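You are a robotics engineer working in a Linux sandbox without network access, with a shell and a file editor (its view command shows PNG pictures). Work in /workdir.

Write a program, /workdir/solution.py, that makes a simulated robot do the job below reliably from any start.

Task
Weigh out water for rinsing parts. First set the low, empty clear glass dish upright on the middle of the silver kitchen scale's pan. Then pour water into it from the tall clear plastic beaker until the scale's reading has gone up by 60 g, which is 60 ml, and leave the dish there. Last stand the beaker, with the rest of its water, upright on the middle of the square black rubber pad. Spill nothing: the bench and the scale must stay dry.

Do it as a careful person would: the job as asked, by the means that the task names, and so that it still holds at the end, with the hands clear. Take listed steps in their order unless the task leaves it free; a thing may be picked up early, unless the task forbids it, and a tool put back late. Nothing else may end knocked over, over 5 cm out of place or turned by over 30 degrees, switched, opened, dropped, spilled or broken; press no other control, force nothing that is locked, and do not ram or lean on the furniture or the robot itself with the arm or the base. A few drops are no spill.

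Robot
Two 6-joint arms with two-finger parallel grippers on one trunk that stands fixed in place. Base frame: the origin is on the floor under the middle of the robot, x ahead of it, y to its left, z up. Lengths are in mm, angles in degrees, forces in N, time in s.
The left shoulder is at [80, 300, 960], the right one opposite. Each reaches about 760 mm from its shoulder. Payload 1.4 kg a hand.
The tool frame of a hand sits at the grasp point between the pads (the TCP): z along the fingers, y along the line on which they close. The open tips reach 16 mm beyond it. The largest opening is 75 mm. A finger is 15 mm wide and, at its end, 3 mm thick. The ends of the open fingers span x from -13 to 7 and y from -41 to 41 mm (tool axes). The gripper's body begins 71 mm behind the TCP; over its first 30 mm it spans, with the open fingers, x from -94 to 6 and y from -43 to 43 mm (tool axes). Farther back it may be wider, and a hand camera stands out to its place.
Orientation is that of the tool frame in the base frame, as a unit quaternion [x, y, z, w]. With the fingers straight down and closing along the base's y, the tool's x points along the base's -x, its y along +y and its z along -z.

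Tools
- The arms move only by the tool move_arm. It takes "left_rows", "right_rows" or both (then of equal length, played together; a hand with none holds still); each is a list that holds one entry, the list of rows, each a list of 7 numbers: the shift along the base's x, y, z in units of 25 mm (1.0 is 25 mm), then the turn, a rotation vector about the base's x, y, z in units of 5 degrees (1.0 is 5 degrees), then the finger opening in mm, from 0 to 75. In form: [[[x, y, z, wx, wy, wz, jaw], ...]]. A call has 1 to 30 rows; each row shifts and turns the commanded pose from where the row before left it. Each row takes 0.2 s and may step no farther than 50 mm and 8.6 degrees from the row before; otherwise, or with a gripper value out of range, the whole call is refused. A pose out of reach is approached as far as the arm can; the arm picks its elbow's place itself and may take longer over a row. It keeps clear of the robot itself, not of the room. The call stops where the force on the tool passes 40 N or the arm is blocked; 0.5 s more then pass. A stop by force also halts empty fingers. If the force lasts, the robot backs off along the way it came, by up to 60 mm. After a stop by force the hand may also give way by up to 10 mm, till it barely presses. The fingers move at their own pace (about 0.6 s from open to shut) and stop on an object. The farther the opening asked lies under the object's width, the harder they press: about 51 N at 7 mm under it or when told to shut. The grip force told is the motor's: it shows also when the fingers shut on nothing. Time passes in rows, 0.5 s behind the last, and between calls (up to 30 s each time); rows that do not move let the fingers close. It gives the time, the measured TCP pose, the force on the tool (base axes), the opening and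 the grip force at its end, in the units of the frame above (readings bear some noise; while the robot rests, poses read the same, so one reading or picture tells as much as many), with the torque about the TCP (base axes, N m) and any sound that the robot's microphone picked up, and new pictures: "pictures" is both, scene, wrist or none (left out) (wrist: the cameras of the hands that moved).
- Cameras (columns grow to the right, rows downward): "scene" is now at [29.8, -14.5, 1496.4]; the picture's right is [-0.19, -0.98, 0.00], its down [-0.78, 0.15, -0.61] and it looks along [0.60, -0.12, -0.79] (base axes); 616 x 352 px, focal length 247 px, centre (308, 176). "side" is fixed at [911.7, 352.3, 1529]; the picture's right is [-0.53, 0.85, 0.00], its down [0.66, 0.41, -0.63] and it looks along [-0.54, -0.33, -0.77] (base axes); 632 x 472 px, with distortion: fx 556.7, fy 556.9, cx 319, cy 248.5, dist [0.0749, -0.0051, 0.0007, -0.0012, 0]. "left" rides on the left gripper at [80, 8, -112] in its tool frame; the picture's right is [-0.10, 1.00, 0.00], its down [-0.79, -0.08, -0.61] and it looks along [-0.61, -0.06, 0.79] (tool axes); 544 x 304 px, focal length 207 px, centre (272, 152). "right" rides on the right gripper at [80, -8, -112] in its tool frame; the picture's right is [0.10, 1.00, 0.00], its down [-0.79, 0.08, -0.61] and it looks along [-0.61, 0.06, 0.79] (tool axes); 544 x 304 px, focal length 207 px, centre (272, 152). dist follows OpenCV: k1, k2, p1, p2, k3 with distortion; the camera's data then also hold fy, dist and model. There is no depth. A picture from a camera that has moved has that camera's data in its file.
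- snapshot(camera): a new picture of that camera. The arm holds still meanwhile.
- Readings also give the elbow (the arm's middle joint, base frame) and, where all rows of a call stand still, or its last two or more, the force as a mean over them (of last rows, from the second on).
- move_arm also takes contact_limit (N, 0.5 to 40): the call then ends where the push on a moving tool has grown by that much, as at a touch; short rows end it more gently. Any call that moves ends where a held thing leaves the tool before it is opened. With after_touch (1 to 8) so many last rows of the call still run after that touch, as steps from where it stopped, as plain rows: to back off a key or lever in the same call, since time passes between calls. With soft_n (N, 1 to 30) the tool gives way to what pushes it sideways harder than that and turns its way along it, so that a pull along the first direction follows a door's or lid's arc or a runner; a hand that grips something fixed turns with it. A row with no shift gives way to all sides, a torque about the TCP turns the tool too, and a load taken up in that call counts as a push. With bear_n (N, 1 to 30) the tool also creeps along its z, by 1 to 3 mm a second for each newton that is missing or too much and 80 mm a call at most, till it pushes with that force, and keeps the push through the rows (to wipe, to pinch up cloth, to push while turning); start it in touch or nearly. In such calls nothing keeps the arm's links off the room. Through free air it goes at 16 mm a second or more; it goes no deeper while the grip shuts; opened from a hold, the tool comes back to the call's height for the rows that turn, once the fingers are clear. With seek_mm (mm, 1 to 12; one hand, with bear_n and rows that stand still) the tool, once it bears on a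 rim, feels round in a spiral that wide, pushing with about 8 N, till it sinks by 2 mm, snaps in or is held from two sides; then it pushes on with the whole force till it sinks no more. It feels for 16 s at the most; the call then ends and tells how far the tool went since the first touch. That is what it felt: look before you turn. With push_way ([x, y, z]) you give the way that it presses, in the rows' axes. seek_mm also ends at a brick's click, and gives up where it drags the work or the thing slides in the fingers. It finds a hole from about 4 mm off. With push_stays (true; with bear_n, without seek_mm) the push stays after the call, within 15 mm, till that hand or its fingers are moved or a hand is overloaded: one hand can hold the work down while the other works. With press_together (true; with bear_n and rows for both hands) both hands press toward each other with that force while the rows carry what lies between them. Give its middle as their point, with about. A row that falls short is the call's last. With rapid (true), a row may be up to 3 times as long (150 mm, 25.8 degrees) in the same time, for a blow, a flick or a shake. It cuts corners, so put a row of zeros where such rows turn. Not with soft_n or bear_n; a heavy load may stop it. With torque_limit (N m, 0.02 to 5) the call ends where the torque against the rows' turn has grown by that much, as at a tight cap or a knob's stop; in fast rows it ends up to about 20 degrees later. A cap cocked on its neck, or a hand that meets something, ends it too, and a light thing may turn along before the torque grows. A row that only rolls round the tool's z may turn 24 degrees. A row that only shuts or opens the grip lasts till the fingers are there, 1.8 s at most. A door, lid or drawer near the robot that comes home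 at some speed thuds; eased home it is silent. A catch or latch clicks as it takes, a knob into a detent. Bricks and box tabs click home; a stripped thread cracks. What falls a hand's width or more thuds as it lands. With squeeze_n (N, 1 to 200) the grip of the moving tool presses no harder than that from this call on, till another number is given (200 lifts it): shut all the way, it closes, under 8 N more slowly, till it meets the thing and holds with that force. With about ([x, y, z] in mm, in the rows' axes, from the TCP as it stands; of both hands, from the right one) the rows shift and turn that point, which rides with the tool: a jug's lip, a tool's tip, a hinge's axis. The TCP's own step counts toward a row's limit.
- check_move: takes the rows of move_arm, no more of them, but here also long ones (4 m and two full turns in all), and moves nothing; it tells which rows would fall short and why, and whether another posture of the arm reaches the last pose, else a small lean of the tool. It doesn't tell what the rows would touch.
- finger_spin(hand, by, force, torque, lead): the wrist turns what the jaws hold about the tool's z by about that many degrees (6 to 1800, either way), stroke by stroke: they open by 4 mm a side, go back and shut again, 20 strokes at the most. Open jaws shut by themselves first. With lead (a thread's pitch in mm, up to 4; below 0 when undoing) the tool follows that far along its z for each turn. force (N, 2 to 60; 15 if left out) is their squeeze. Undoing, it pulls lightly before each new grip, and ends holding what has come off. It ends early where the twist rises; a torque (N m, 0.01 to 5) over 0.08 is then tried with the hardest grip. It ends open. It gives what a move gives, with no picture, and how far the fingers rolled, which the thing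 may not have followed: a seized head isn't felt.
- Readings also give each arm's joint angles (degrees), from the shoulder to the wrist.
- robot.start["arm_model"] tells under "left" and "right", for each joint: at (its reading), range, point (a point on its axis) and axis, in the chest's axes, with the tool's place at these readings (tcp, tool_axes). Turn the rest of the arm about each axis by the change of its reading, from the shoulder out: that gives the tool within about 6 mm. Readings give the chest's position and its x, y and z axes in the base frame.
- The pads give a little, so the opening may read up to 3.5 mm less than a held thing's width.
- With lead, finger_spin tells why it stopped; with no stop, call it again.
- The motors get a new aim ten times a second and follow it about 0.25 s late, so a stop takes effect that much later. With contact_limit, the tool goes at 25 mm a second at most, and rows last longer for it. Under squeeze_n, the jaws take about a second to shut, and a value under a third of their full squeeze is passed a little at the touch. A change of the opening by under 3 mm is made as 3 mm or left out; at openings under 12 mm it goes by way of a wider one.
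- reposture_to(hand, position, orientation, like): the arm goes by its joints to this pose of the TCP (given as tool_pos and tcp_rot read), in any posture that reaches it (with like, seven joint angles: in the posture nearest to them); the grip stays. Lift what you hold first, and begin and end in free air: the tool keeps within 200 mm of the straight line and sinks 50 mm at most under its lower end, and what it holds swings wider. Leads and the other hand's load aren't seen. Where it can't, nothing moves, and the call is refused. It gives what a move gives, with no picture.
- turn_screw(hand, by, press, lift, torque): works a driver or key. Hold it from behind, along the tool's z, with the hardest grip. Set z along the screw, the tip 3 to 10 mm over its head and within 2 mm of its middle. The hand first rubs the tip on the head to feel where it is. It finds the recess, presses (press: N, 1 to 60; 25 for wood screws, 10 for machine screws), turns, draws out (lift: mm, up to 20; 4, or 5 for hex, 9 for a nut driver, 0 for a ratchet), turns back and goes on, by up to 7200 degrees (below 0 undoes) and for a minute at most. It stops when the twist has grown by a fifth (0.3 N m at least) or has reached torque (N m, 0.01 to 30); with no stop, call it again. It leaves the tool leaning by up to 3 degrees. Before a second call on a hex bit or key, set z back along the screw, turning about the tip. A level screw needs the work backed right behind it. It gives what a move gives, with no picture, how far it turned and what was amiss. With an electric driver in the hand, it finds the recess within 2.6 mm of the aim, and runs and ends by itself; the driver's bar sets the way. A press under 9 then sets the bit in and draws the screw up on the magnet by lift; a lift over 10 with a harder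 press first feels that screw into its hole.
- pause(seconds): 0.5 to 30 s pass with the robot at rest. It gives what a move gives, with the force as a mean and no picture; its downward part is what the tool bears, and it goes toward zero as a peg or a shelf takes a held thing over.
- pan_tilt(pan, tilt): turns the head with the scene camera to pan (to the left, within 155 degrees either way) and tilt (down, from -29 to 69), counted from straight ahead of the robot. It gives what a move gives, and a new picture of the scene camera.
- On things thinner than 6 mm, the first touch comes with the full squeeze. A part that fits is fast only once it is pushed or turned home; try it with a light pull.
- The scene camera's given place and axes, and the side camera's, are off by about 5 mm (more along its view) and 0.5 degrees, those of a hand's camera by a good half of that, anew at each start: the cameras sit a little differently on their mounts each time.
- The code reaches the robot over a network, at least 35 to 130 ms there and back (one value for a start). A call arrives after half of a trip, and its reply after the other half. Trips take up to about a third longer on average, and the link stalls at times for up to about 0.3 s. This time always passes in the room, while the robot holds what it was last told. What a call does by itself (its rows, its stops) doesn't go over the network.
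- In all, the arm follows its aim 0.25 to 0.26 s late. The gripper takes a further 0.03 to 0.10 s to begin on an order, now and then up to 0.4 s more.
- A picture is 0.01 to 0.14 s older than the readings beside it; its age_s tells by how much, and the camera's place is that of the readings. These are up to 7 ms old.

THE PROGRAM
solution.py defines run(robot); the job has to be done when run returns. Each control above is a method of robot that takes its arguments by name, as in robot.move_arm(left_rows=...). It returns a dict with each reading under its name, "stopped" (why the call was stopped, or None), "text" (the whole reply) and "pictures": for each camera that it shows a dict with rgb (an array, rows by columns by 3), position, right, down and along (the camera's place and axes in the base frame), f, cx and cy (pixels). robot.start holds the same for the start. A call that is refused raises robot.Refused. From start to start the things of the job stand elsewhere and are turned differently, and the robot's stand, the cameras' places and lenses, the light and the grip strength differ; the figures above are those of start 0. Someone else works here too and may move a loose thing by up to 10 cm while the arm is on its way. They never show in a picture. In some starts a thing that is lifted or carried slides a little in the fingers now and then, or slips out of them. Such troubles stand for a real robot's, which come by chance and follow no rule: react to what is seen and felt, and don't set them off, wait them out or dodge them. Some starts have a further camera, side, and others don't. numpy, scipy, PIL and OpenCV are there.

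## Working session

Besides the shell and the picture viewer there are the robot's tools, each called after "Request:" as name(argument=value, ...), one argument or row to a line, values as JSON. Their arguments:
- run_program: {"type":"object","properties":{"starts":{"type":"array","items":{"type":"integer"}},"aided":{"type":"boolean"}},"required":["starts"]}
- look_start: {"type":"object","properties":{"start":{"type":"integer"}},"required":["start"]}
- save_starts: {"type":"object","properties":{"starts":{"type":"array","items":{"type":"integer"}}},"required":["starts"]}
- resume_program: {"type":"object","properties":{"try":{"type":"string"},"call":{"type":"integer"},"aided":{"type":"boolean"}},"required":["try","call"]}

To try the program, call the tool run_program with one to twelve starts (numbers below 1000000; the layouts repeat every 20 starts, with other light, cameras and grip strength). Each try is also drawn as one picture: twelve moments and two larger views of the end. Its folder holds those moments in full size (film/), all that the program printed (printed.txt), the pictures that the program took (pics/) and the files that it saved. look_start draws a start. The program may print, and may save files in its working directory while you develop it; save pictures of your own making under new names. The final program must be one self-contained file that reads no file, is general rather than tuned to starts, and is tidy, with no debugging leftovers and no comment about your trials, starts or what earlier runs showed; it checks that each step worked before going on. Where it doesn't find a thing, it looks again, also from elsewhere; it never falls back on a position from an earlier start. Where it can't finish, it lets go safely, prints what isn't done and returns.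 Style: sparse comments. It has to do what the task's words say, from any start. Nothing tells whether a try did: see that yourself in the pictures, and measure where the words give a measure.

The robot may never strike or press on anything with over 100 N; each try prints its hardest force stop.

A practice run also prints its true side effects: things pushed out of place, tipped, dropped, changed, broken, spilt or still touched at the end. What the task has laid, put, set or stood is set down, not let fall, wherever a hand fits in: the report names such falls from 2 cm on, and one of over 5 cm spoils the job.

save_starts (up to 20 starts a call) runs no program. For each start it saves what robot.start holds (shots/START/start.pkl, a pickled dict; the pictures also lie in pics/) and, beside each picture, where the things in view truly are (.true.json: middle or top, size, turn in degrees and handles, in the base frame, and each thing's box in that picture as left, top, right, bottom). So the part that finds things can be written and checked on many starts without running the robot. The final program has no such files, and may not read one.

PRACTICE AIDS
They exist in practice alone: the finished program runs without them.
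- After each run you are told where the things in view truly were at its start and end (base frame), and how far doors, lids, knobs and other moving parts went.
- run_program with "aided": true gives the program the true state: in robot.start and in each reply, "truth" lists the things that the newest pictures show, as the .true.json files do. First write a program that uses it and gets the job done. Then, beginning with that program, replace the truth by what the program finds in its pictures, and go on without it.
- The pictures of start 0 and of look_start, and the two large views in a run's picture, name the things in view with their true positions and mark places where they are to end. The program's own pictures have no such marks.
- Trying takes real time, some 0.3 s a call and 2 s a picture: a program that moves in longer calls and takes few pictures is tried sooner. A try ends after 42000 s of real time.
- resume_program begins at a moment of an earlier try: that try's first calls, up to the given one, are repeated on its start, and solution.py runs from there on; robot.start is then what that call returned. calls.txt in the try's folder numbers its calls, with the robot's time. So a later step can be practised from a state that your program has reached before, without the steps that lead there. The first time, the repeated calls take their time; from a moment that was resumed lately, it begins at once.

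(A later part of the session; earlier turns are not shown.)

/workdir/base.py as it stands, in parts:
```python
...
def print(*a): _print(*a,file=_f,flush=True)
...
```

```bash
cd /workdir; cat src/b_view.py src/c_arm.py
```

```text
def sample(image, pixels):
    flat = pixels.reshape(-1, 2).astype(np.float32)
    rows = np.vstack([flat, np.zeros((1024 - len(flat) % 1024, 2), np.float32)])
    values = cv2.remap(image, rows.reshape(-1, 1024, 2), None, cv2.INTER_LINEAR)
    return values.reshape(-1, *image.shape[2:])[:len(flat)].reshape(pixels.shape[:-1] + image.shape[2:])


class View:
    """A picture, its camera's pose and the part of it that the hands leave free."""

    def __init__(self, picture, distant=False):
        self.distant, self.edge_noise = distant, 2.5 if distant else 1.5
        self.rgb = picture["rgb"].astype(np.float32)
        axes = np.array([picture["right"], picture["down"], picture["along"]]).T
        self.camera = Pose(np.array(picture["position"], float), Rotation.from_matrix(axes).as_matrix())
        self.focal = picture["f"]
        self.centre = np.array([picture["cx"], picture["cy"]]) - 0.5
        self.planes = cv2.split(self.rgb + 15)
        self.free = np.pad(np.ones(np.subtract(self.rgb.shape[:2], 8), np.float32), 4)

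    def project(self, points, camera=None):
        camera = camera or self.camera
        local = (points - camera.p) @ camera.R
        return self.centre + self.focal * local[..., :2] / np.maximum(local[..., 2:], 1e-3)

    def hide(self, points, margin=4, camera=None):
        outline = cv2.convexHull(self.project(points, camera).clip(-5000, 5000).astype(np.int32))
        cv2.fillConvexPoly(self.free, outline, 0)
        cv2.polylines(self.free, [outline], True, 0, 2 * margin)


def edge_normals(place, edge):
    pixels = place(edge, edge.points)
    tangent = place(edge, edge.points + edge.tangents) - pixels
    normal = tangent[..., ::-1] * [-1, 1]
    return pixels, normal / (np.linalg.norm(normal, axis=-1, keepdims=True) + 1e-9)


def match_edge(view, place, edge, reach):
    """Looks across each point of a model edge for the picture's edge."""
    pixels, normal = edge_normals(place, edge)
    offsets = np.arange(-reach - 1, reach + 1.01, 0.5)
    line = pixels[:, None] + normal[:, None] * offsets[:, None]
    side = normal[:, None, ::-1] * [-1, 1]
    profile = sum(sample(view.planes[edge.channel], line + k * side) for k in (-1, 0, 1)) + 1
    inner, outer, offsets = profile[:, :-4], profile[:, 4:], offsets[2:-2]
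    steps = edge.sign * (inner - outer) / profile.mean(1, keepdims=True)
    best = np.argmax(steps * np.exp(-0.5 * (offsets / reach) ** 2), 1).clip(1, len(offsets) - 2)
    before, peak, after = (steps[np.arange(len(best)), best + k] for k in (-1, 0, 1))
    fraction = np.clip(0.5 * (before - after) / np.minimum(before - 2 * peak + after, -1e-6), -1, 1)
    found = pixels + normal * (offsets[best] + 0.5 * fraction)[:, None]
    seen = sample(view.free, pixels) > 0.99
    good = seen & (peak > 0.1)
    return edge.points[good], found[good], normal[good], seen.sum()


def fit_edges(view, placer, edges, x, covariance, reaches):
    """Finds the x (prior: zero, covariance) for which placer(x) lays the edges on those of the picture."""
    prior = np.linalg.inv(covariance)
    for reach in reaches:
        matches = [match_edge(view, placer(x), edge, reach) for edge in edges]

        def misfit(v):
            place = placer(v)
            return np.concatenate([((place(edge, points) - found) * normal).sum(1)
                                   for edge, (points, found, normal, _) in zip(edges, matches)])

        for _ in range(3):
            error, J = jacobian(misfit, x)
            weight = 1 / (1 + (error / (0.3 * reach)) ** 2) / view.edge_noise ** 2
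            information = J.T @ (J * weight[:, None]) + prior
            x = x - np.linalg.solve(information, J.T @ (weight * error) + prior @ x)
    return x, np.linalg.inv(information), int((np.abs(error) < 1).sum()), sum(m[3] for m in matches)


def rough_turn(view, flats):
    """The turn of the camera that brings the outlines nearest to where the picture has them."""
    tilts = np.arange(-9, 9.1, 0.75)
    turns = np.array(list(itertools.product(tilts, tilts, np.arange(-6, 6.1, 1.5))))
    score = np.zeros(len(turns))
    for flat in flats:
        local = (flat.to_world(flat.edge.points[::2]) - view.camera.p) @ view.camera.R
        ahead = local[:, 2] > 30
        normal = 3 * edge_normals(lambda _, p: view.project(flat.to_world(p)), flat.edge)[1][::2][ahead]
        local = local[ahead] @ turn(turns)
        pixels = view.centre + view.focal * local[..., :2] / np.maximum(local[..., 2:], 1)
        image = cv2.GaussianBlur(np.log(view.planes[flat.edge.channel]), (0, 0), 1.5)
        step = flat.edge.sign * (sample(image, pixels - normal) - sample(image, pixels + normal))
        score += (np.tanh(step / 0.4) * sample(view.free, pixels)).sum(1)
    return view.camera.R @ turns[score.argmax()]


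class Survey:
    """One joint estimate of the arms' and cameras' errors and of the flat things' places."""
    PLAY = np.array([1.2, 1.2, 1.2, 0.2, 0.2, 0.2])

    def __init__(self):
        self.x, self.doubt, self.flats = np.zeros(0), np.zeros((0, 0)), []

    def add(self, spread):
        part = slice(len(self.x), len(self.x) + len(spread))
        self.x, self.doubt = np.pad(self.x, (0, len(spread))), np.pad(self.doubt, (0, len(spread)))
        self.reset(part, 0.0, spread)
        return part

    def reset(self, part, value, spread):
        self.doubt[part], self.doubt[:, part] = 0, 0
        self.x[part], self.doubt[part, part] = value, np.diag(np.square(spread))

    def update(self, view, camera_for, flats=None):
        """Fits the flat things' outlines in a view; camera_for(x) is the pose of its camera."""
        flats = flats or [flat for flat in self.flats if flat.found]
        n = len(self.x)

        def camera(v):
            mounted = camera_for(self.x + v[:n])
            return Pose(mounted.p + v[n:n + 3], turn(v[n + 3:]) @ mounted.R)

        def placer(v):
            pose, x = camera(v), self.x + v[:n]
            return lambda edge, points: view.project(edge.owner.to_world(points, x), pose)

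        covariance = np.diag(np.r_[np.zeros(n), self.PLAY ** 2])
        covariance[:n, :n] = self.doubt
        v = np.zeros(n + 6)
        view.camera = camera(v)
        _, J = jacobian(lambda u: turn_between(view.camera.R, camera(u).R), v)
        if np.diag(J @ covariance @ J.T).max() > 1.0:
            v[n + 3:] = rough_turn(view, flats)
        v, doubt, good, seen = fit_edges(view, placer, [flat.edge for flat in flats], v, covariance,
                                         (3, 2, 2) if view.distant else (8, 6, 4, 3, 2, 2))
        self.last=(good,seen,round(v @ np.linalg.solve(covariance, v)))
        if good < max(25, 0.5 * seen) or v @ np.linalg.solve(covariance, v) > 60:
            return False
        view.camera = camera(v)
        self.x, self.doubt = self.x + v[:n], doubt[:n, :n]
        return True


CELL = 4.0
GRID_X, GRID_Y = np.arange(280, 960, CELL), np.arange(-760, 560, CELL)


def bench_grid(height):
    return np.stack(np.meshgrid(GRID_X, GRID_Y, [height], indexing="ij"), -1)[:, :, 0]


def looks_grey(rgb):
    return (rgb.min(-1) > 0.72 * rgb.max(-1)) & (rgb[..., 0] > 70)


def looks_black(rgb):
    return (rgb.max(-1) < 65) & (rgb[..., 1] < 1.25 * rgb[..., 0]) & (rgb[..., 0] < 1.2 * rgb[..., 2])


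def looks_salmon(rgb):
    return (rgb[..., 0] > 1.15 * rgb[..., 1]) & (rgb[..., 0] > 130)


class Flat:
    """A flat, rectangular thing on the bench. Its part of the survey: x, y, yaw and stretch."""

    def __init__(self, survey, size, corner, top, likeness, bright, oblong=0.3):
        self.survey, self.size, self.top, self.likeness = survey, np.array(size, float), top, likeness
        self.spread = [10.0, 10.0, 4.0, oblong]
        self.part, self.found = survey.add(self.spread), False
        survey.flats.append(self)
        points, tangents = [], []
        for k in range(4):
            depth, width = np.roll(self.size / 2, k)
            run = np.linspace(-1, 1, int(width / 4)) * (width - corner)
            points.append(np.outer(run, heading(90 * k + 90)) + depth * heading(90 * k))
            tangents.append(np.tile(heading(90 * k + 90), (len(run), 1)))
        self.edge = Edge(np.vstack(points), np.vstack(tangents), *((0, 1) if bright else (1, -1)), self)

    @property
    def yaw(self):
        return self.survey.x[self.part][2]

    def to_world(self, local=(0.0, 0.0), x=None):
        x, y, yaw, stretch = (self.survey.x if x is None else x)[self.part]
        local = np.asarray(local)[..., :2] * (1 + np.array([stretch, -stretch]) / self.size)
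        return local @ np.array([heading(yaw), heading(yaw + 90)]) + [x, y, self.top]

    def to_local(self, points):
        return (points - self.to_world()) @ np.array([heading(self.yaw), heading(self.yaw + 90)]).T

    def gap(self, points):
        return (np.abs(self.to_local(points)) - self.size / 2).max(-1)

    def search(self, view):
        """Slides the rectangle over a top view of how much each spot looks like this thing."""
        image = self.likeness(sample(view.rgb, view.project(bench_grid(self.top))) + 10).astype(np.float32)
        cells = np.stack(np.meshgrid(*[np.arange(-45, 46) * CELL] * 2, indexing="ij"), -1)
        best, place = 0.55, None
        for yaw in range(-45, 45, 5):
            beyond = (np.abs(cells @ turn(Z * yaw)[:2, :2]) - self.size / 2).max(-1)
            inside, around = beyond < 0, (beyond > 0) & (beyond < 16)
            kernel = inside / inside.sum() - around / around.sum()
            score = cv2.filter2D(image, -1, kernel, borderType=cv2.BORDER_CONSTANT)
            if score.max() > best:
                row, column = np.unravel_index(score.argmax(), score.shape)
                best, place = score.max(), np.array([GRID_X[row], GRID_Y[column], yaw, 0.0])
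        return place

    def put_at(self, place):
        self.survey.reset(self.part, place, self.spread)
        self.found = True


def finger_edges():
    outer = np.array([(6.5, 38.9, 15.8), (6.5, 44.1, -12.9), (6.5, 60.6, -52.0)])
    lines = [(outer[0], outer[1]), (outer[1], outer[2]), (np.array([-40.5, 37.5, -33.5]), np.array([-4.5, 37.5, 17.9]))]
    edges = []
    for side, (a, b) in itertools.product((1, -1), lines):
        a, b = a * [1, side, 1], b * [1, side, 1]
        tangent = side * (a - b) / np.linalg.norm(a - b)
        edges.append(Edge(a + np.linspace(0.1, 0.9, 14)[:, None] * (b - a), np.tile(tangent, (14, 1)), 1, -1, None))
    return edges


def hand_hulls(opening):
    """Convex parts of the hand, in its tool frame."""
    w = opening / 2
    finger = np.array([(7, w, 16), (-8, w, 16), (7, w + 2, 16), (7, w + 23, -52), (7, w + 23, -78), (7, w, -78),
                       (-62, w, -65), (-62, w + 20, -65)])
    body = np.array([(x, y, z) for x in (7, -94) for y in (-43, 43) for z in (-71, -110)] +
                    [(7, y, -62) for y in (-43, 43)], float)
    return [finger, finger * [1, -1, 1], body]


class Arm:
    """One arm. Its poses are true ones: the readings, corrected by what its camera has shown."""
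    # Joint offsets, shift of the base, shift and turn of the camera on its mount.
    ERROR_SPREAD = [1.2, 2.0, 2.5, 3.0, 2.0, 1.5, 3, 3, 3, 2.5, 2.5, 2.5, 0.3, 0.3, 0.3]
    # Friction makes each joint trail its command by about this many degrees.
    TRAIL = np.array([0.22, 0.6, 0.5, 0.42, 0.25, 0.22])
    # Degrees by which each joint gives under a newton millimetre.
    GIVE = np.array([1, 1, 1, 6, 6, 6]) * 1e-3

    def __init__(self, robot, side, survey):
        self.robot, self.side, self.survey = robot, side, survey
        self.outward = 1 if side == "left" else -1
        self.chain = Chain(robot.start, side)
        self.part = survey.add(self.ERROR_SPREAD)
        self.take(robot.start)
        self.jaw, self.weight, self.weight_at = OPEN, 0.0, np.zeros(3)
        self.forget_aim()
        camera = View(robot.start["pictures"][side]).camera
        self.mount = Pose(self.aim.R.T @ (camera.p - self.aim.p), self.aim.R.T @ camera.R)

    def take(self, reply):
        self.q = np.array(reply[self.side + "_joint angles"])[Chain.USED]
        self.opening = reply[self.side + "_gripper_width"]

    def forget_aim(self):
        self.aim, self.q_goal, self.q_sent = self.chain.forward(self.q), self.q, self.q
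        self.lead, self.trim = np.zeros(6), np.zeros(6)

    @property
    def errors(self):
        return self.survey.x[self.part]

    @property
    def pose(self):
        return self.pose_at(self.q)

    @property
    def goal(self):
        return self.pose_at(self.q_goal)

    def pose_at(self, q, errors=None):
        errors = self.errors if errors is None else errors
        return shifted(self.chain.forward(q + errors[:6]), errors[6:9])

    def mount_with(self, errors):
        return Pose(self.mount.p + errors[9:12], turn(errors[12:15]) @ self.mount.R)

    def camera_with(self, errors):
        pose, mount = self.pose_at(self.q, errors), self.mount_with(errors)
        return Pose(pose.p + pose.R @ mount.p, pose.R @ mount.R)

    def bearing(self, point):
        return azimuth(point[:2] - self.chain.points[0, :2])

    def joints_for(self, pose, seed=None):
        q = self.chain.inverse(shifted(pose, -self.errors[6:9]), seed)
        return None if q is None else q - self.errors[:6]

    def slack(self, q):
        """Degrees left to the nearest joint stop or to a straight elbow."""
        if q is None:
            return -1.0
        return min((q - self.chain.low).min(), (self.chain.high - q).min(), (min(q[2], q[2] + self.errors[2]) - 22) / 2)

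    def least_slack(self, poses):
        q, least = None, np.inf
        for pose in poses:
            q = self.joints_for(pose, q)
            least = min(least, self.slack(q))
            if least < 0:
                break
        return least

    def reaches(self, poses):
        return self.least_slack(poses) > 4

    def view_from(self, picture):
        view = View(picture)
        for hull in hand_hulls(self.opening):
            view.hide(hull, camera=self.mount_with(self.errors))
        view.camera = self.camera_with(self.errors)
        return view

    def calibrate(self, view):
        return self.survey.update(view, lambda x: self.camera_with(x[self.part]))

    def calibrate_mount(self, picture):
        view, survey = View(picture), self.survey

        def placer(v):
            mount = self.mount_with((survey.x + v)[self.part])
            return lambda _, points: view.project(points, mount)

        v, doubt, good, seen = fit_edges(view, placer, finger_edges(), 0 * survey.x, survey.doubt, (10, 6, 4, 3, 2))
        if good > 0.6 * seen:
            survey.x, survey.doubt = survey.x + v, doubt

    def sag(self, q):
        pose, points, axes = self.chain.links(q)
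        return -self.weight * self.GIVE * np.cross(axes, pose.p + pose.R @ self.weight_at - points)[:, 2]

    def bear(self, weight):
        """Takes a weight up, or hands it over to what the held thing stands on."""
        self.weight = weight
        self.play([self.q_goal] * 2)

    def play(self, joints, **options):
        """Runs through joint targets, a row each, and leads each joint by what it would trail."""
        rows = []
        for self.q_goal in joints:
            q = self.q_goal + self.trim - self.sag(self.q_goal)
            self.lead, self.q_sent = np.clip(self.lead + 4 * (q - self.q_sent), -self.TRAIL, self.TRAIL), q
            for aim in between(self.aim, self.chain.forward(q + self.lead), 48, 8.2):
                rows.append(np.r_[(aim.p - self.aim.p) / 25, turn_between(self.aim.R, aim.R) / 5, self.jaw].tolist())
                self.aim = aim
        for first in range(0, len(rows), 30):
            reply = self.robot.move_arm(**{self.side + "_rows": [rows[first:first + 30]]}, pictures="none", **options)
            self.take(reply)
            if reply["stopped"] or "out of reach" in reply["text"]:
                self.forget_aim()
                raise Stopped(f"the {self.side} arm stopped: {reply['stopped'] or 'out of reach'}")

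    def move(self, *poses, step=30.0, swing=6.0, **options):
        """Straight lines through the poses."""
        joints = [self.q_goal]
        for pose in along([self.goal, *poses], step, swing):
            joints.append(self.joints_for(pose, joints[-1]))
            if joints[-1] is None:
                raise Stopped(f"the {self.side} arm can't reach that far")
        self.play(joints[1:], **options)

    def swing_to(self, pose):
        """By the joints, for free air."""
        start, end = self.q_goal, self.joints_for(pose)
        count = max(len(between(self.goal, pose, 35, 6)), int(np.abs(end - start).max() / 8))
        self.trim = np.zeros(6)
        self.play(np.linspace(start, end, count + 1)[1:])

    def settle(self, within=1.5, tries=4):
        for _ in range(tries):
            pose, goal = self.pose, self.goal
            if max(np.linalg.norm(pose.p - goal.p), 2 * np.linalg.norm(turn_between(pose.R, goal.R))) < within:
                break
            self.trim = np.clip(self.trim + self.q_goal - self.q, -2.5, 2.5)
            self.play([self.q_goal])

    def set_jaw(self, opening, rows=3, **options):
        self.jaw = float(opening)
        self.play([self.q_goal] * rows, **options)

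    def look(self):
        return self.view_from(self.robot.snapshot(camera=self.side)["pictures"][self.side])
```

```bash
cd /workdir; cat src/d_display.py src/f_plan.py src/g_pour.py; cat rep.py pv.py load.py
```

```text
# The display's digits and its "g", at one character to the millimetre.
FONT = """
|           |           |           |           |           |           |
|   .:++:.  |    .:::   |   .:+++.  |   .:++:.  |      .::. | .::++++::.|
|  .+#####: |  .:+##+.  |  :+#####: | .:+#####: |     .+##: | .+#+++##+.|
| .:#:..+#+.| .:+###+.  | .+#:..+##.| :++:..+##.|    .:###: | .++:    . |
| .++.  .##.| .:::+#:.  | .++.  .+#:| .+:.  .##.|    :+###: | .++.      |
| :#+.  .+#:|    .+#:.  |       .+#:|       .+#.|   .+::+#: | :++:      |
| :#+.  .+#:|    .+#+.  |      .:#+.|     ..:+:.|  .:+..+#: | :###+++:. |
| :#:   .+#:|    .+#:.  |     .:++: |   .:+#+:. |  :+: .+#: | :###+###+.|
| :#+   .+#:|    .+#:.  |    .:#+:. |    .+##+. | .+:   +#: | .::.. :##:|
| :#+   .+#:|    .+#:.  |   .+#+:   |      .:##.|.:+:  .+#: |       .+#+|
|.:#+.  .+#:|    .+#:.  |  .+++.    |       .+#:|:+##+++###+|        +#+|
| .##.  .++.|    .+#:   | .:#:.     |.:+:   .+#:|.:++++####+| .:.   .+#+|
| .+#+..+#:.|  ...+#+.. |.:##+......|.:##:..:##:|      .+#: |.:##: .:#+.|
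|  .#####+. | :+#######:| :########:| .+######:.|      .+#: |..+###+##: |
|   .:++:.  | .:+++:+++:| .:::::::::|  .:+++::. |      .:+. |  .:+++:.. |
|           |           |           |           |           |           |
|           |           |           |           |           |
|   ..:+:.  |.:++++++++:|  ..:+++.  |   .:+::.  |  .:+++.:+:|
|  .:+####: |.:########+| .:+#+###+.| .:+####+. | .+#+:++##+|
|  :++..+#+.|  .....+##:| :++:  :##:| .++:..+#+.| :#+.  :##:|
| .++:   ...|       :++.| :#+.  .+#:| :#+.  .##.|.+#:   .+#:|
| :++.      |      .++: | :##.  .+#:| :#:   .+#:|.+#:    +#:|
| :#+.::+:  |     .+#:. |  :#+..:+:.| :#+   .+#:|.+#:    :#:|
| :##++###+.|     :#+.  |  .+####+. | :##:  :##:|.+#:   .+#:|
| :##:..:##:|    .+#:   | .:++::##: | .+##+++##:| +#+.  .+#:|
| :#+.  .+#:|    :##.   | :++.  .##:|  .:++::##:| :##+::+##:|
|.:#+.  .+#:|   .+#+.   |.+#:    +#+|       .+#.|  :##+::+#:|
| :#+.  .+#:|   .+#:    |.+#:   .+#+|....   .++.|    ..  +#:|
| .+#+. :++.|   :##:    |.:##.  .+#:|.:##:..+#:.| ...   .+#:|
|  .+####+:.|  .:##.    | .+##+++#+.| .+#####+. | :##:..:#+.|
|   .:++:.. |   .::.    |  .:+++::. |  .:++::.  |  :###+++. |
|           |           |           |           |   .....   |
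"""
DISPLAY = np.array([-86.0, 0.0])


def font_glyphs():
    lines = [line.split("|")[1:-1] for line in FONT.strip().splitlines()]
    pictures = [*zip(*lines[:16]), *zip(*lines[16:])]
    return [cv2.resize(np.float32([[" .:+#".index(c) for c in row] for row in picture]), None, fx=2, fy=2)
            for picture in pictures]


def read_display(view, scale):
    """The grams that the scale shows in a view, or None where they are not plain to read."""
    up, right = np.meshgrid(np.arange(22, -22, -0.5), np.arange(-42, 42, 0.5), indexing="ij")
    grey = sample(view.rgb.mean(-1), view.project(scale.to_world(DISPLAY + np.stack([up, -right], -1)) + 1.5 * Z))
    ink = cv2.GaussianBlur(1 - grey / (1 + cv2.morphologyEx(grey, cv2.MORPH_CLOSE, np.ones((15, 15)))), (0, 0), 0.8)
    fits = np.array([cv2.dilate(cv2.matchTemplate(ink, glyph, cv2.TM_CCOEFF_NORMED), np.ones((3, 3)))
                     for glyph in font_glyphs()])
    # Each digit's fit, moved to where the "g" stands for the last, second last and third last digit.
    slots = np.array([np.roll(fits[:10], (7, offset), (1, 2)) for offset in (34, 57, 79)])
    totals = fits[10] + np.cumsum(slots.max(1) - 0.65, 0)
    last, row, column = np.unravel_index(totals.argmax(), totals.shape)
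    scores = slots[last::-1, :, row, column]
    ranked = np.sort(scores)
    read_display.last = (fits[10, row, column].round(2), ranked[:, -1].round(2), (ranked[:, -1] - ranked[:, -2]).round(2))
    if min(fits[10, row, column], ranked[:, -1].min()) < 0.75 or (ranked[:, -1] - ranked[:, -2]).min() < 0.02:
        return None
    return int("".join(map(str, scores.argmax(1))))


SAFE_Z = BENCH + 165.0
LIFT = 36.0
Plan = namedtuple("Plan", "merit arm hold start_yaw end_yaw lift")


def hand_points(opening):
    cube = np.array([87.0, 0, -121]) + np.array(list(itertools.product((-12, 12), (-21, 21), (-12, 12))))
    stalk = np.array([(87.0, 0, -121), (-10.0, 0, -135)])
    return np.vstack([np.linspace(a, b, 4) for hull in [*hand_hulls(opening), cube, stalk]
                      for a, b in itertools.combinations(hull, 2)])


def holds_for(vessel):
    """Poses of the hand in the vessel's frame: the dish is taken by its wall, the beaker from the side."""
    if vessel is DISH:
        return [Pose(np.array([0, side * (DISH.radius - 2.5), DISH.height - 8]), tool_turn(0, pitch))
                for pitch in (50, 56, 42, 61, 33, 22) for side in (1, -1)]
    return [Pose(63.0 * Z, tool_turn(0, 66)), Pose(56.0 * Z, tool_turn(0, 60))]


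def hand_for(hold, base, yaw):
    spin = turn(Z * yaw)
    return Pose(base + spin @ hold.p, spin @ hold.R)


def way_in(vessel, hold, base, yaw):
    """From a pose that has the vessel in view to the one that grips it."""
    steps = [(55, 48), (0, 38), (0, 0)] if vessel is DISH else [(72, 16), (56, 0), (0, 0)]
    return [hand_for(hold, base - back * heading(yaw) + up * Z, yaw) for back, up in steps]


def above(pose):
    """A pose at a safe height, drawn back along the hand's heading."""
    rise = max(SAFE_Z - pose.p[2], 0)
    return shifted(pose, rise * (Z - 0.3 * heading(azimuth(pose.R[:, 2]))))


def look_pose(arm, target, height=SAFE_Z):
    """The steepest view of a point that the arm reaches, with the point clear of the fingers."""
    yaw = arm.bearing(target)
    for pitch in range(15, 65, 5):
        R = tool_turn(yaw, pitch)
        camera = R @ arm.mount.p
        back = (height + camera[2] - target[2]) * np.tan(np.radians(pitch + 17))
        pose = Pose(np.r_[(target - back * heading(yaw) - camera)[:2], height], R)
        if arm.reaches([pose]):
            return pose
    raise GiveUp("a thing stands out of the arm's reach")


def looks_green(rgb):
    return (rgb[..., 1] > 1.15 * rgb[..., 0]) & (rgb[..., 1] > 0.92 * rgb[..., 2])


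class Bench:
    """What stands where, and how much room that leaves."""

    def __init__(self, survey):
        self.scale = Flat(survey, (220, 170), 20, PAN_TOP - 1, looks_grey, True)
        self.pad = Flat(survey, (153, 153), 4, BENCH + 1, looks_black, False, 3)
        self.mat = Flat(survey, (160, 250), 10, BENCH + 2, looks_salmon, True)
        self.at, self.front, self.clutter_gap = {}, None, None

    @property
    def pan(self):
        return self.scale.to_world(PAN_MIDDLE) + Z

    def surface(self, points):
        return np.where(self.scale.gap(points) < 0, PAN_TOP, BENCH + (self.pad.gap(points) < 0))

    def map_clutter(self, view):
        """Whatever is neither bare bench nor a known thing counts as an obstacle."""
        for vessel, base in self.at.items():
            view.hide(base + np.vstack([circle(vessel.radius + 4, z)[0] for z in (0, vessel.height)]), 2)
        grid = bench_grid(BENCH)
        pixels = view.project(grid)
        green = looks_green(sample(view.rgb, pixels) + 5)
        self.front = GRID_X[np.argmax(green.mean(1) > 0.3)]
        clutter = ~green & (sample(view.free, pixels) > 0.5) & (grid[..., 0] > self.front + 20)
        for flat in (self.scale, self.pad, self.mat):
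            if flat.found:
                clutter &= flat.gap(grid) > 10 + flat.top - BENCH
        clutter = cv2.morphologyEx(clutter.astype(np.uint8), cv2.MORPH_OPEN, np.ones((4, 4)))
        self.clutter_gap = CELL * cv2.distanceTransform(1 - clutter, cv2.DIST_L2, 3)

    def room(self, points, moved):
        """The least gap, in mm, between the points and all things but the vessel that is moved."""
        gaps = [points[:, 2] - BENCH, np.maximum(self.scale.gap(points), points[:, 2] - PAN_TOP - 2)]
        for vessel, base in self.at.items():
            if vessel is not moved:
                gaps.append(np.maximum(np.linalg.norm((points - base)[:, :2], axis=1) - vessel.radius,
                                       points[:, 2] - base[2] - vessel.height))
        # The clutter map is rough, so it only ever weighs against a way and rules none out.
        clutter = sample(self.clutter_gap, (points[:, 1::-1] - [GRID_Y[0], GRID_X[0]]) / CELL)
        gaps.append(np.maximum(8.5 + clutter / 4, points[:, 2] - BENCH - 100))
        return min(gap.min() for gap in gaps)

    def merit(self, arm, vessel, poses, points):
        room = min(self.room(pose.p + points @ pose.R.T, vessel) for pose in poses)
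        return min(room, 14, 2 * arm.least_slack(poses)) if room > 8 else room

    def best_yaw(self, arm, vessel, hold, base):
        points, best = hand_points(vessel.opening), (0, None)
        for swerve in (0, 8, -8, 18, -18, 30, -30, 45, -45):
            yaw = arm.bearing(base) + swerve
            poses = way_in(vessel, hold, base, yaw)
            merit = self.merit(arm, vessel, [above(poses[0]), *poses], points) - abs(swerve) / 50
            best = max(best, (merit, yaw), key=lambda option: option[0])
            if best[0] > 13:
                break
        return best

    def best_lift(self, arm, vessel, hold, start, start_yaw, end, end_yaw):
        """Things are carried as low as the way allows."""
        outline = np.vstack([circle(vessel.radius, z)[0] for z in (0, vessel.height)])
        points, best = np.vstack([hand_points(vessel.opening), (outline - hold.p) @ hold.R]), (0, None)
        for lift in (LIFT, 75, 115):
            ends = [hand_for(hold, np.r_[base[:2], BENCH + lift], yaw)
                    for base, yaw in ((start, start_yaw), (end, end_yaw))]
            merit = self.merit(arm, vessel, [ends[0], *along(ends, 25)], points)
            best = max(best, (merit - (lift - LIFT) / 20 * (merit > 13), lift), key=lambda option: option[0])
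            if best[0] > 8:
                break
        return best

    def plan(self, arm, vessel, start, end=None):
        """The best way for an arm to take a vessel at start and, if an end is given, to set it down there."""
        best = None
        for hold in holds_for(vessel):
            merit, start_yaw = self.best_yaw(arm, vessel, hold, start)
            end_yaw, lift = start_yaw, LIFT
            if end is not None and merit > 7:
                end_merit, end_yaw = self.best_yaw(arm, vessel, hold, end)
                merit = min(merit, end_merit)
            if end is not None and merit > 7:
                way_merit, lift = self.best_lift(arm, vessel, hold, start, start_yaw, end, end_yaw)
                merit = min(merit, way_merit)
            if merit > (best.merit if best else 7):
                best = Plan(merit, arm, hold, start_yaw, end_yaw, lift)
                if merit > 13:
                    break
        return best

    def free_spots(self, vessel):
        """Level places to hand a vessel over on. The pad's middle is kept for the beaker's last place."""
        spots = bench_grid(BENCH)[::5, ::5].reshape(-1, 3)
        edge = vessel.radius + 8
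        free = (self.clutter_gap[::5, ::5].ravel() > edge + 20) & (spots[:, 0] > self.front + edge + 10)
        for flat in (self.scale, self.pad, self.mat):
            if flat.found:
                free &= flat.gap(spots) > edge
        spots = list(spots[free]) + ([self.pad.to_world()] if vessel is DISH else [])
        return [spot for spot in spots if all(np.linalg.norm((spot - base)[:2]) > edge + other.radius + 20
                                              for other, base in self.at.items() if other is not vessel)]


def kept_at(tilt):
    """Millilitres that the beaker can hold at a tilt."""
    radius, across = BEAKER.radius - 1.5, np.linspace(-1, 1, 101)
    depth = np.clip(BEAKER.height - 2 - radius * (1 - across) * np.tan(np.radians(tilt)), 0, None)
    return np.pi * radius ** 2 * np.average(depth, weights=np.sqrt(1 - across ** 2)) / 1000


def tilt_keeping(volume):
    tilts = np.arange(89.5, -0.1, -0.5)
    return float(np.interp(volume, [kept_at(tilt) for tilt in tilts], tilts))


def pour_pose(hold, dish, yaw, tilt):
    """The lip lies over the dish, and the beaker's wall clears the rim. It tips forward and to the right."""
    way = yaw - 60
    inside = np.interp(tilt, [0, 30, 50], [-20, 15, 32])
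    over = np.interp(tilt, [0, 30, 50, 60, 70, 80], [54, 56, 46, 35, 27, 21])
    lip = dish + (inside - DISH.radius) * heading(way) + (DISH.height + over) * Z
    upright = hand_for(hold, -BEAKER.radius * heading(way) - BEAKER.height * Z, yaw)
    tip = turn(tilt * heading(way + 90))
    return Pose(lip + tip @ upright.p, tip @ upright.R)


def watch_poses(arm, display):
    """Views of the display from the right, with the hand rolled away from the pouring one."""
    poses = []
    for side, rise, distance, swerve, pitch, roll in ((-105, 46, 185, 22, 76, -102), (-98, 42, 190, 28, 80, -98),
                                                      (-126, 34, 190, -15, 79, -90)):
        camera = display + distance * (np.cos(np.radians(rise)) * heading(side) + np.sin(np.radians(rise)) * Z)
        R = tool_turn(arm.bearing(display) + swerve, pitch, roll)
        poses.append(Pose(camera - R @ arm.mount.p, R))
    return [pose for pose in poses if arm.reaches([pose])]


from load import *
def replay2(run,verbose=False):
    """yields (index, tag, camera name, calibrated view, truth, shift, arm, (scale,pad,mat))"""
    st,log=pickle.load(open(run+'/log.pkl','rb')); rb=types.SimpleNamespace(start=st)
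    T={t['name']:t for t in st.get('truth',[])}; S=Survey(); A={s:Arm(rb,s,S) for s in ('left','right')}; head=S.add([5,5,6,.5,.5,.5])
    sc=Flat(S,(220,170),20,PAN_TOP-1,looks_grey,True); pad=Flat(S,(153,153),4,BENCH+1,looks_black,False,3); mat=Flat(S,(160,250),10,BENCH+2,looks_salmon,True)
    for i,(tag,name,kw,r) in enumerate(log):
        T.update({t['name']:t for t in r.get('truth',[])})
        if 'left_tool_pos' in r:
            for a in A.values(): a.take(r)
        for n,pic in r.get('pictures',{}).items():
            if n=='side': continue
            if n=='scene':
                v=View(pic,True); c=v.camera
                if not sc.found:
                    for f in S.flats: f.put_at(f.search(v))
                S.update(v,lambda x:Pose(c.p+x[head][:3],turn(x[head][3:])@c.R))
            elif not sc.found: A[n].calibrate_mount(pic); continue
            else:
                v=A[n].view_from(pic); A[n].calibrate(v)
            shift=np.r_[sc.to_world(PAN_MIDDLE)[:2]-T['kitchen scale pan']['top'][:2],0] if T else None
            yield i+1,tag,n,v,dict(T),shift,A.get(n),(sc,pad,mat)
# pv.py run ncols scale tag[:i] ... -> v/a.png
import sys,pickle,cv2,numpy as np
st,log=pickle.load(open(sys.argv[1]+'/log.pkl','rb')); nc=int(sys.argv[2]); sc=float(sys.argv[3]); ims=[]
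pics=[(i+1,t,n,p) for i,(t,_,_,r) in enumerate(log) for n,p in r.get('pictures',{}).items()]
for a in sys.argv[4:]:
    crop=None
    if '@' in a: a,c=a.split('@'); crop=list(map(int,c.split(',')))
    for i,t,n,p in pics:
        if a==t or a==str(i):
            im=cv2.cvtColor(p['rgb'],cv2.COLOR_RGB2BGR); k=sc
            if n in('left','right'): im=im[::-1,::-1]
            if crop: im=im[crop[1]:crop[3],crop[0]:crop[2]]; k=sc*544/im.shape[1]
            im=cv2.resize(im,None,fx=k,fy=k,interpolation=cv2.INTER_CUBIC); cv2.putText(im,f'{i} {t} {n}',(5,15),0,0.5,(0,255,255),1); ims.append(im)
h=max(i.shape[0] for i in ims); w=max(i.shape[1] for i in ims)
ims=[np.pad(i,((0,h-i.shape[0]),(0,w-i.shape[1]),(0,0))) for i in ims]
while len(ims)%nc: ims.append(ims[0]*0)
cv2.imwrite('v/a.png',np.vstack([np.hstack(ims[i:i+nc]) for i in range(0,len(ims),nc)]))
import pickle,glob,sys,types
exec(''.join(open(f).read() for f in sorted(glob.glob('src/[a-g]_*.py'))))
np.set_printoptions(precision=1,suppress=True,linewidth=200)
def replay(run,verbose=False):
    st,LOG=pickle.load(open(run+'/log.pkl','rb')); rb=types.SimpleNamespace(start=st)
    T={t['name']:t for t in st['truth']}; S=Survey()
    A={s:Arm(rb,s,S) for s in ('left','right')}; out=[]; head=S.add([5,5,6,.5,.5,.5]); msg=''
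    sc=Flat(S,(220,170),20,PAN_TOP-1,looks_grey,True); pad=Flat(S,(153,153),4,BENCH+1,looks_black,False,3); mat=Flat(S,(160,250),10,BENCH+2,looks_salmon,True)
    def rep(): print(run[5:],sc.to_world(PAN_MIDDLE)[:2]-T['kitchen scale pan']['top'][:2],round(sc.yaw,1),pad.to_world()[:2]-T['black rubber pad']['centre'][:2],S.x[pad.part][3].round(1),(mat.to_world()-sc.to_world())[:2]-[-95,-528],round(mat.yaw,1),msg)
    for tag,side,_,_,r in LOG:
        if 'left_tool_pos' in r:
            for a in A.values(): a.take(r)
        for n,pic in r.get('pictures',{}).items():
            if n=='scene':
                v=View(pic,True); T.update({t['name']:t for t in r['truth']}); c=v.camera
                for f in S.flats: f.put_at(f.search(v))
                hc=lambda x:Pose(c.p+x[head][:3],turn(x[head][3:])@c.R)
                S.update(v,hc); out.append((tag,v)); sv=v
            elif tag=='park': A[n].calibrate_mount(pic)
            else:
                v=A[n].view_from(pic); c0=v.camera; ok=A[n].calibrate(v); c1=A[n].camera_with(A[n].errors)
                msg+=f' {tag}{"" if ok else "!"}{S.last[0]}/{S.last[1]},{S.last[2]},j{np.linalg.norm(v.camera.p-c0.p):.0f}'
                out.append((tag,v))
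    sv.camera=hc(S.x)
    if verbose: rep()
    T['shift']=sc.to_world(PAN_MIDDLE)[:2]-T['kitchen scale pan']['top'][:2]
    return T,out,(sc,pad,mat)
if __name__=='__main__':
    for run in sys.argv[1:]: replay(run,True)
```

```bash
cd /workdir; python3 pv.py runs/012_start2 3 0.9 79 82 84 87 130 142; python3 - <<'E'
import pickle
st,log=pickle.load(open('runs/012_start2/log.pkl','rb'))
for i,(t,n,kw,r) in enumerate(log):
    if 76<i<100 or i>126:
        b=[x for x in r.get('truth',[]) if 'beaker' in x['name']]
        print(i+1,t,n,r.get('clock'),r.get('left_tool_pos'),r.get('left_ft_force'),r.get('left_gripper_width'),r.get('left_grasp_force'),[(x['centre'],x['tilt']) for x in b])
E
```

```text
78 beaker near move_arm 117.1 [621.3, -64.8, 829.6] [2.5, -0.6, 1.6] 62.0 16.1 [([622.0, -62.0, 808.0], 0)]
79 beaker shut snapshot None None None None None [([622.0, -62.0, 808.0], 0)]
80 beaker shut move_arm 119.8 [623.0, -63.8, 860.0] [6.6, -4.1, -1.9] 62.0 16.0 [([623.0, -62.0, 836.0], 1)]
81 beaker shut move_arm 120.7 [618.8, -64.1, 864.8] [10.2, -7.1, -4.2] 62.0 15.8 [([619.0, -61.0, 840.0], 0)]
82 beaker held snapshot None None None None None [([619.0, -61.0, 840.0], 0)]
83 beaker held move_arm 127.5 [653.6, 170.2, 876.4] [-9.4, -0.5, 0.1] 62.3 17.6 [([660.0, 165.0, 827.0], 2)]
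84 beaker held snapshot None None None None None [([660.0, 165.0, 827.0], 2)]
85 beaker held move_arm 133.9 [654.0, 170.5, 876.7] [-5.5, -0.3, 0.1] 62.3 17.6 [([661.0, 165.0, 827.0], 2)]
86 beaker held move_arm 135.6 [654.0, 170.6, 876.8] [-6.4, 0.6, -0.8] 62.3 17.6 [([661.0, 165.0, 827.0], 2)]
87 read snapshot None None None None None [([661.0, 165.0, 827.0], 2)]
88 read pause 137.1 [654.1, 170.6, 876.8] [-5.3, 0.1, -0.8] 62.3 17.4 [([661.0, 165.0, 827.0], 2)]
89 read snapshot None None None None None [([661.0, 165.0, 827.0], 2)]
90 read move_arm 139.7 [649.2, 147.3, 885.2] [-0.5, 0.1, -2.9] 62.3 17.7 [([660.0, 166.0, 840.0], 31)]
91 read move_arm 140.7 [653.4, 148.7, 892.9] [-7.9, 0.7, -0.8] 62.3 17.4 [([664.0, 164.0, 849.0], 31)]
92 read move_arm 141.5 [652.5, 147.5, 889.1] [-4.0, 0.9, 1.4] 62.3 18.0 [([664.0, 166.0, 846.0], 31)]
93 read move_arm 142.4 [651.9, 150.3, 883.9] [-6.3, 0.1, -1.4] 62.3 18.3 [([662.0, 166.0, 840.0], 31)]
94 read move_arm 143.2 [653.6, 147.4, 889.2] [-2.2, 0.5, -2.4] 62.3 17.9 [([664.0, 165.0, 844.0], 31)]
95 read move_arm 147.5 [652.3, 150.6, 881.8] [1.4, 0.4, -0.1] 62.3 17.3 [([662.0, 167.0, 838.0], 31)]
96 read pause 148.7 [652.3, 150.8, 881.8] [1.7, -0.5, -0.5] 62.3 18.0 [([662.0, 167.0, 837.0], 31)]
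97 read snapshot None None None None None [([662.0, 167.0, 837.0], 31)]
98 read pause 150.3 [652.2, 150.9, 881.7] [1.2, -0.4, -0.7] 62.3 17.5 [([662.0, 167.0, 837.0], 31)]
99 read snapshot None None None None None [([662.0, 167.0, 837.0], 31)]
100 read move_arm 152.4 [650.6, 133.1, 892.7] [-0.3, 0.9, -0.1] 62.3 17.6 [([664.0, 165.0, 861.0], 54)]
128 read pause 181.3 [649.5, 130.4, 887.1] [4.7, -2.9, -3.5] 62.2 17.2 [([663.0, 164.0, 865.0], 68)]
129 read snapshot None None None None None [([663.0, 164.0, 865.0], 68)]
130 beaker tilted snapshot None None None None None [([663.0, 164.0, 865.0], 68)]
131 beaker tilted move_arm 185.4 [661.2, 172.4, 877.9] [-0.3, 0.0, 0.9] 62.2 16.5 [([670.0, 165.0, 828.0], 3)]
132 read snapshot None None None None None [([670.0, 165.0, 828.0], 3)]
133 read pause 187.0 [660.0, 172.2, 876.8] [-5.0, -0.3, -0.3] 62.2 16.7 [([668.0, 164.0, 827.0], 3)]
134 read snapshot None None None None None [([668.0, 164.0, 827.0], 3)]
135 read pause 188.5 [660.0, 172.3, 876.8] [-5.0, 0.4, 0.8] 62.2 16.4 [([669.0, 164.0, 827.0], 3)]
136 read snapshot None None None None None [([669.0, 164.0, 827.0], 3)]
137 read pause 190.1 [660.1, 172.3, 876.8] [-4.9, -0.7, 1.2] 62.2 16.4 [([669.0, 164.0, 827.0], 3)]
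138 read snapshot None None None None None [([669.0, 164.0, 827.0], 3)]
139 read pause 191.6 [660.1, 172.4, 876.8] [-4.7, 0.4, 0.3] 62.2 16.7 [([669.0, 164.0, 827.0], 3)]
140 read snapshot None None None None None [([669.0, 164.0, 827.0], 3)]
141 read pause 193.2 [660.2, 172.4, 876.8] [-4.2, -0.1, 0.6] 62.2 16.6 [([669.0, 164.0, 827.0], 3)]
142 read snapshot None None None None None [([669.0, 164.0, 827.0], 3)]
143 read pause 194.7 [660.2, 172.4, 876.8] [-3.7, 0.0, 0.9] 62.2 16.5 [([669.0, 164.0, 827.0], 3)]
```

View /workdir/v/a.png

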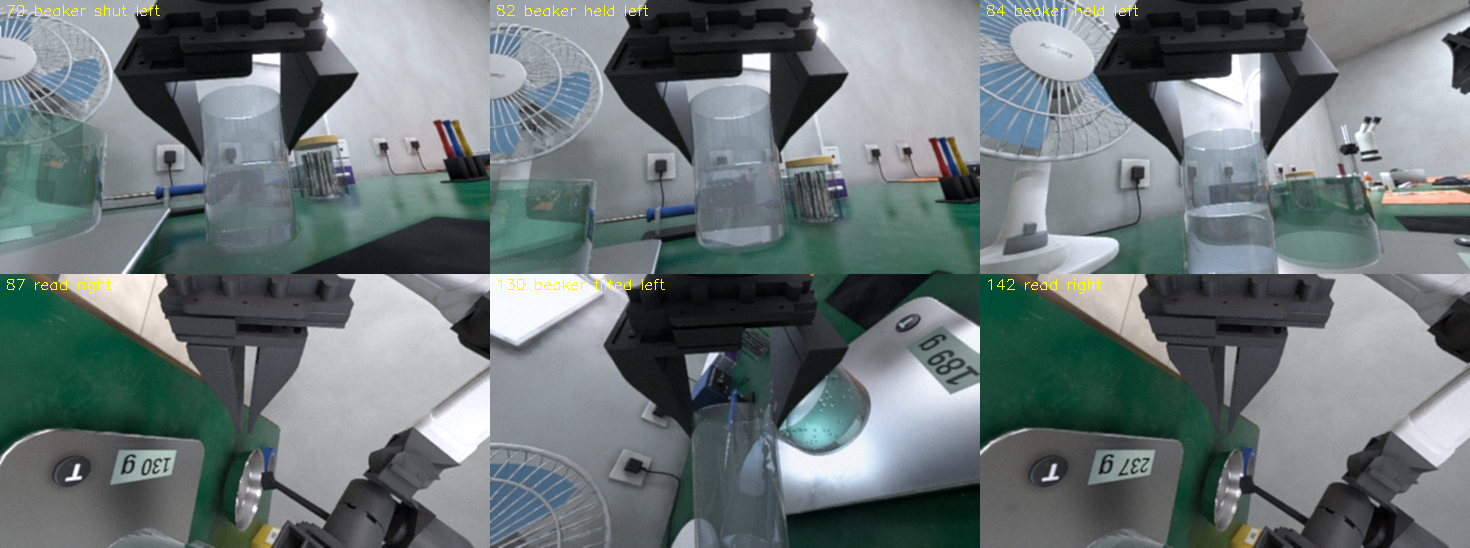

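```bash
cd /workdir; python3 pv.py runs/012_start0 3 1.0 7 9 12 14 17 20 29 34 45 47 50 117
```

```text
(no output)
```

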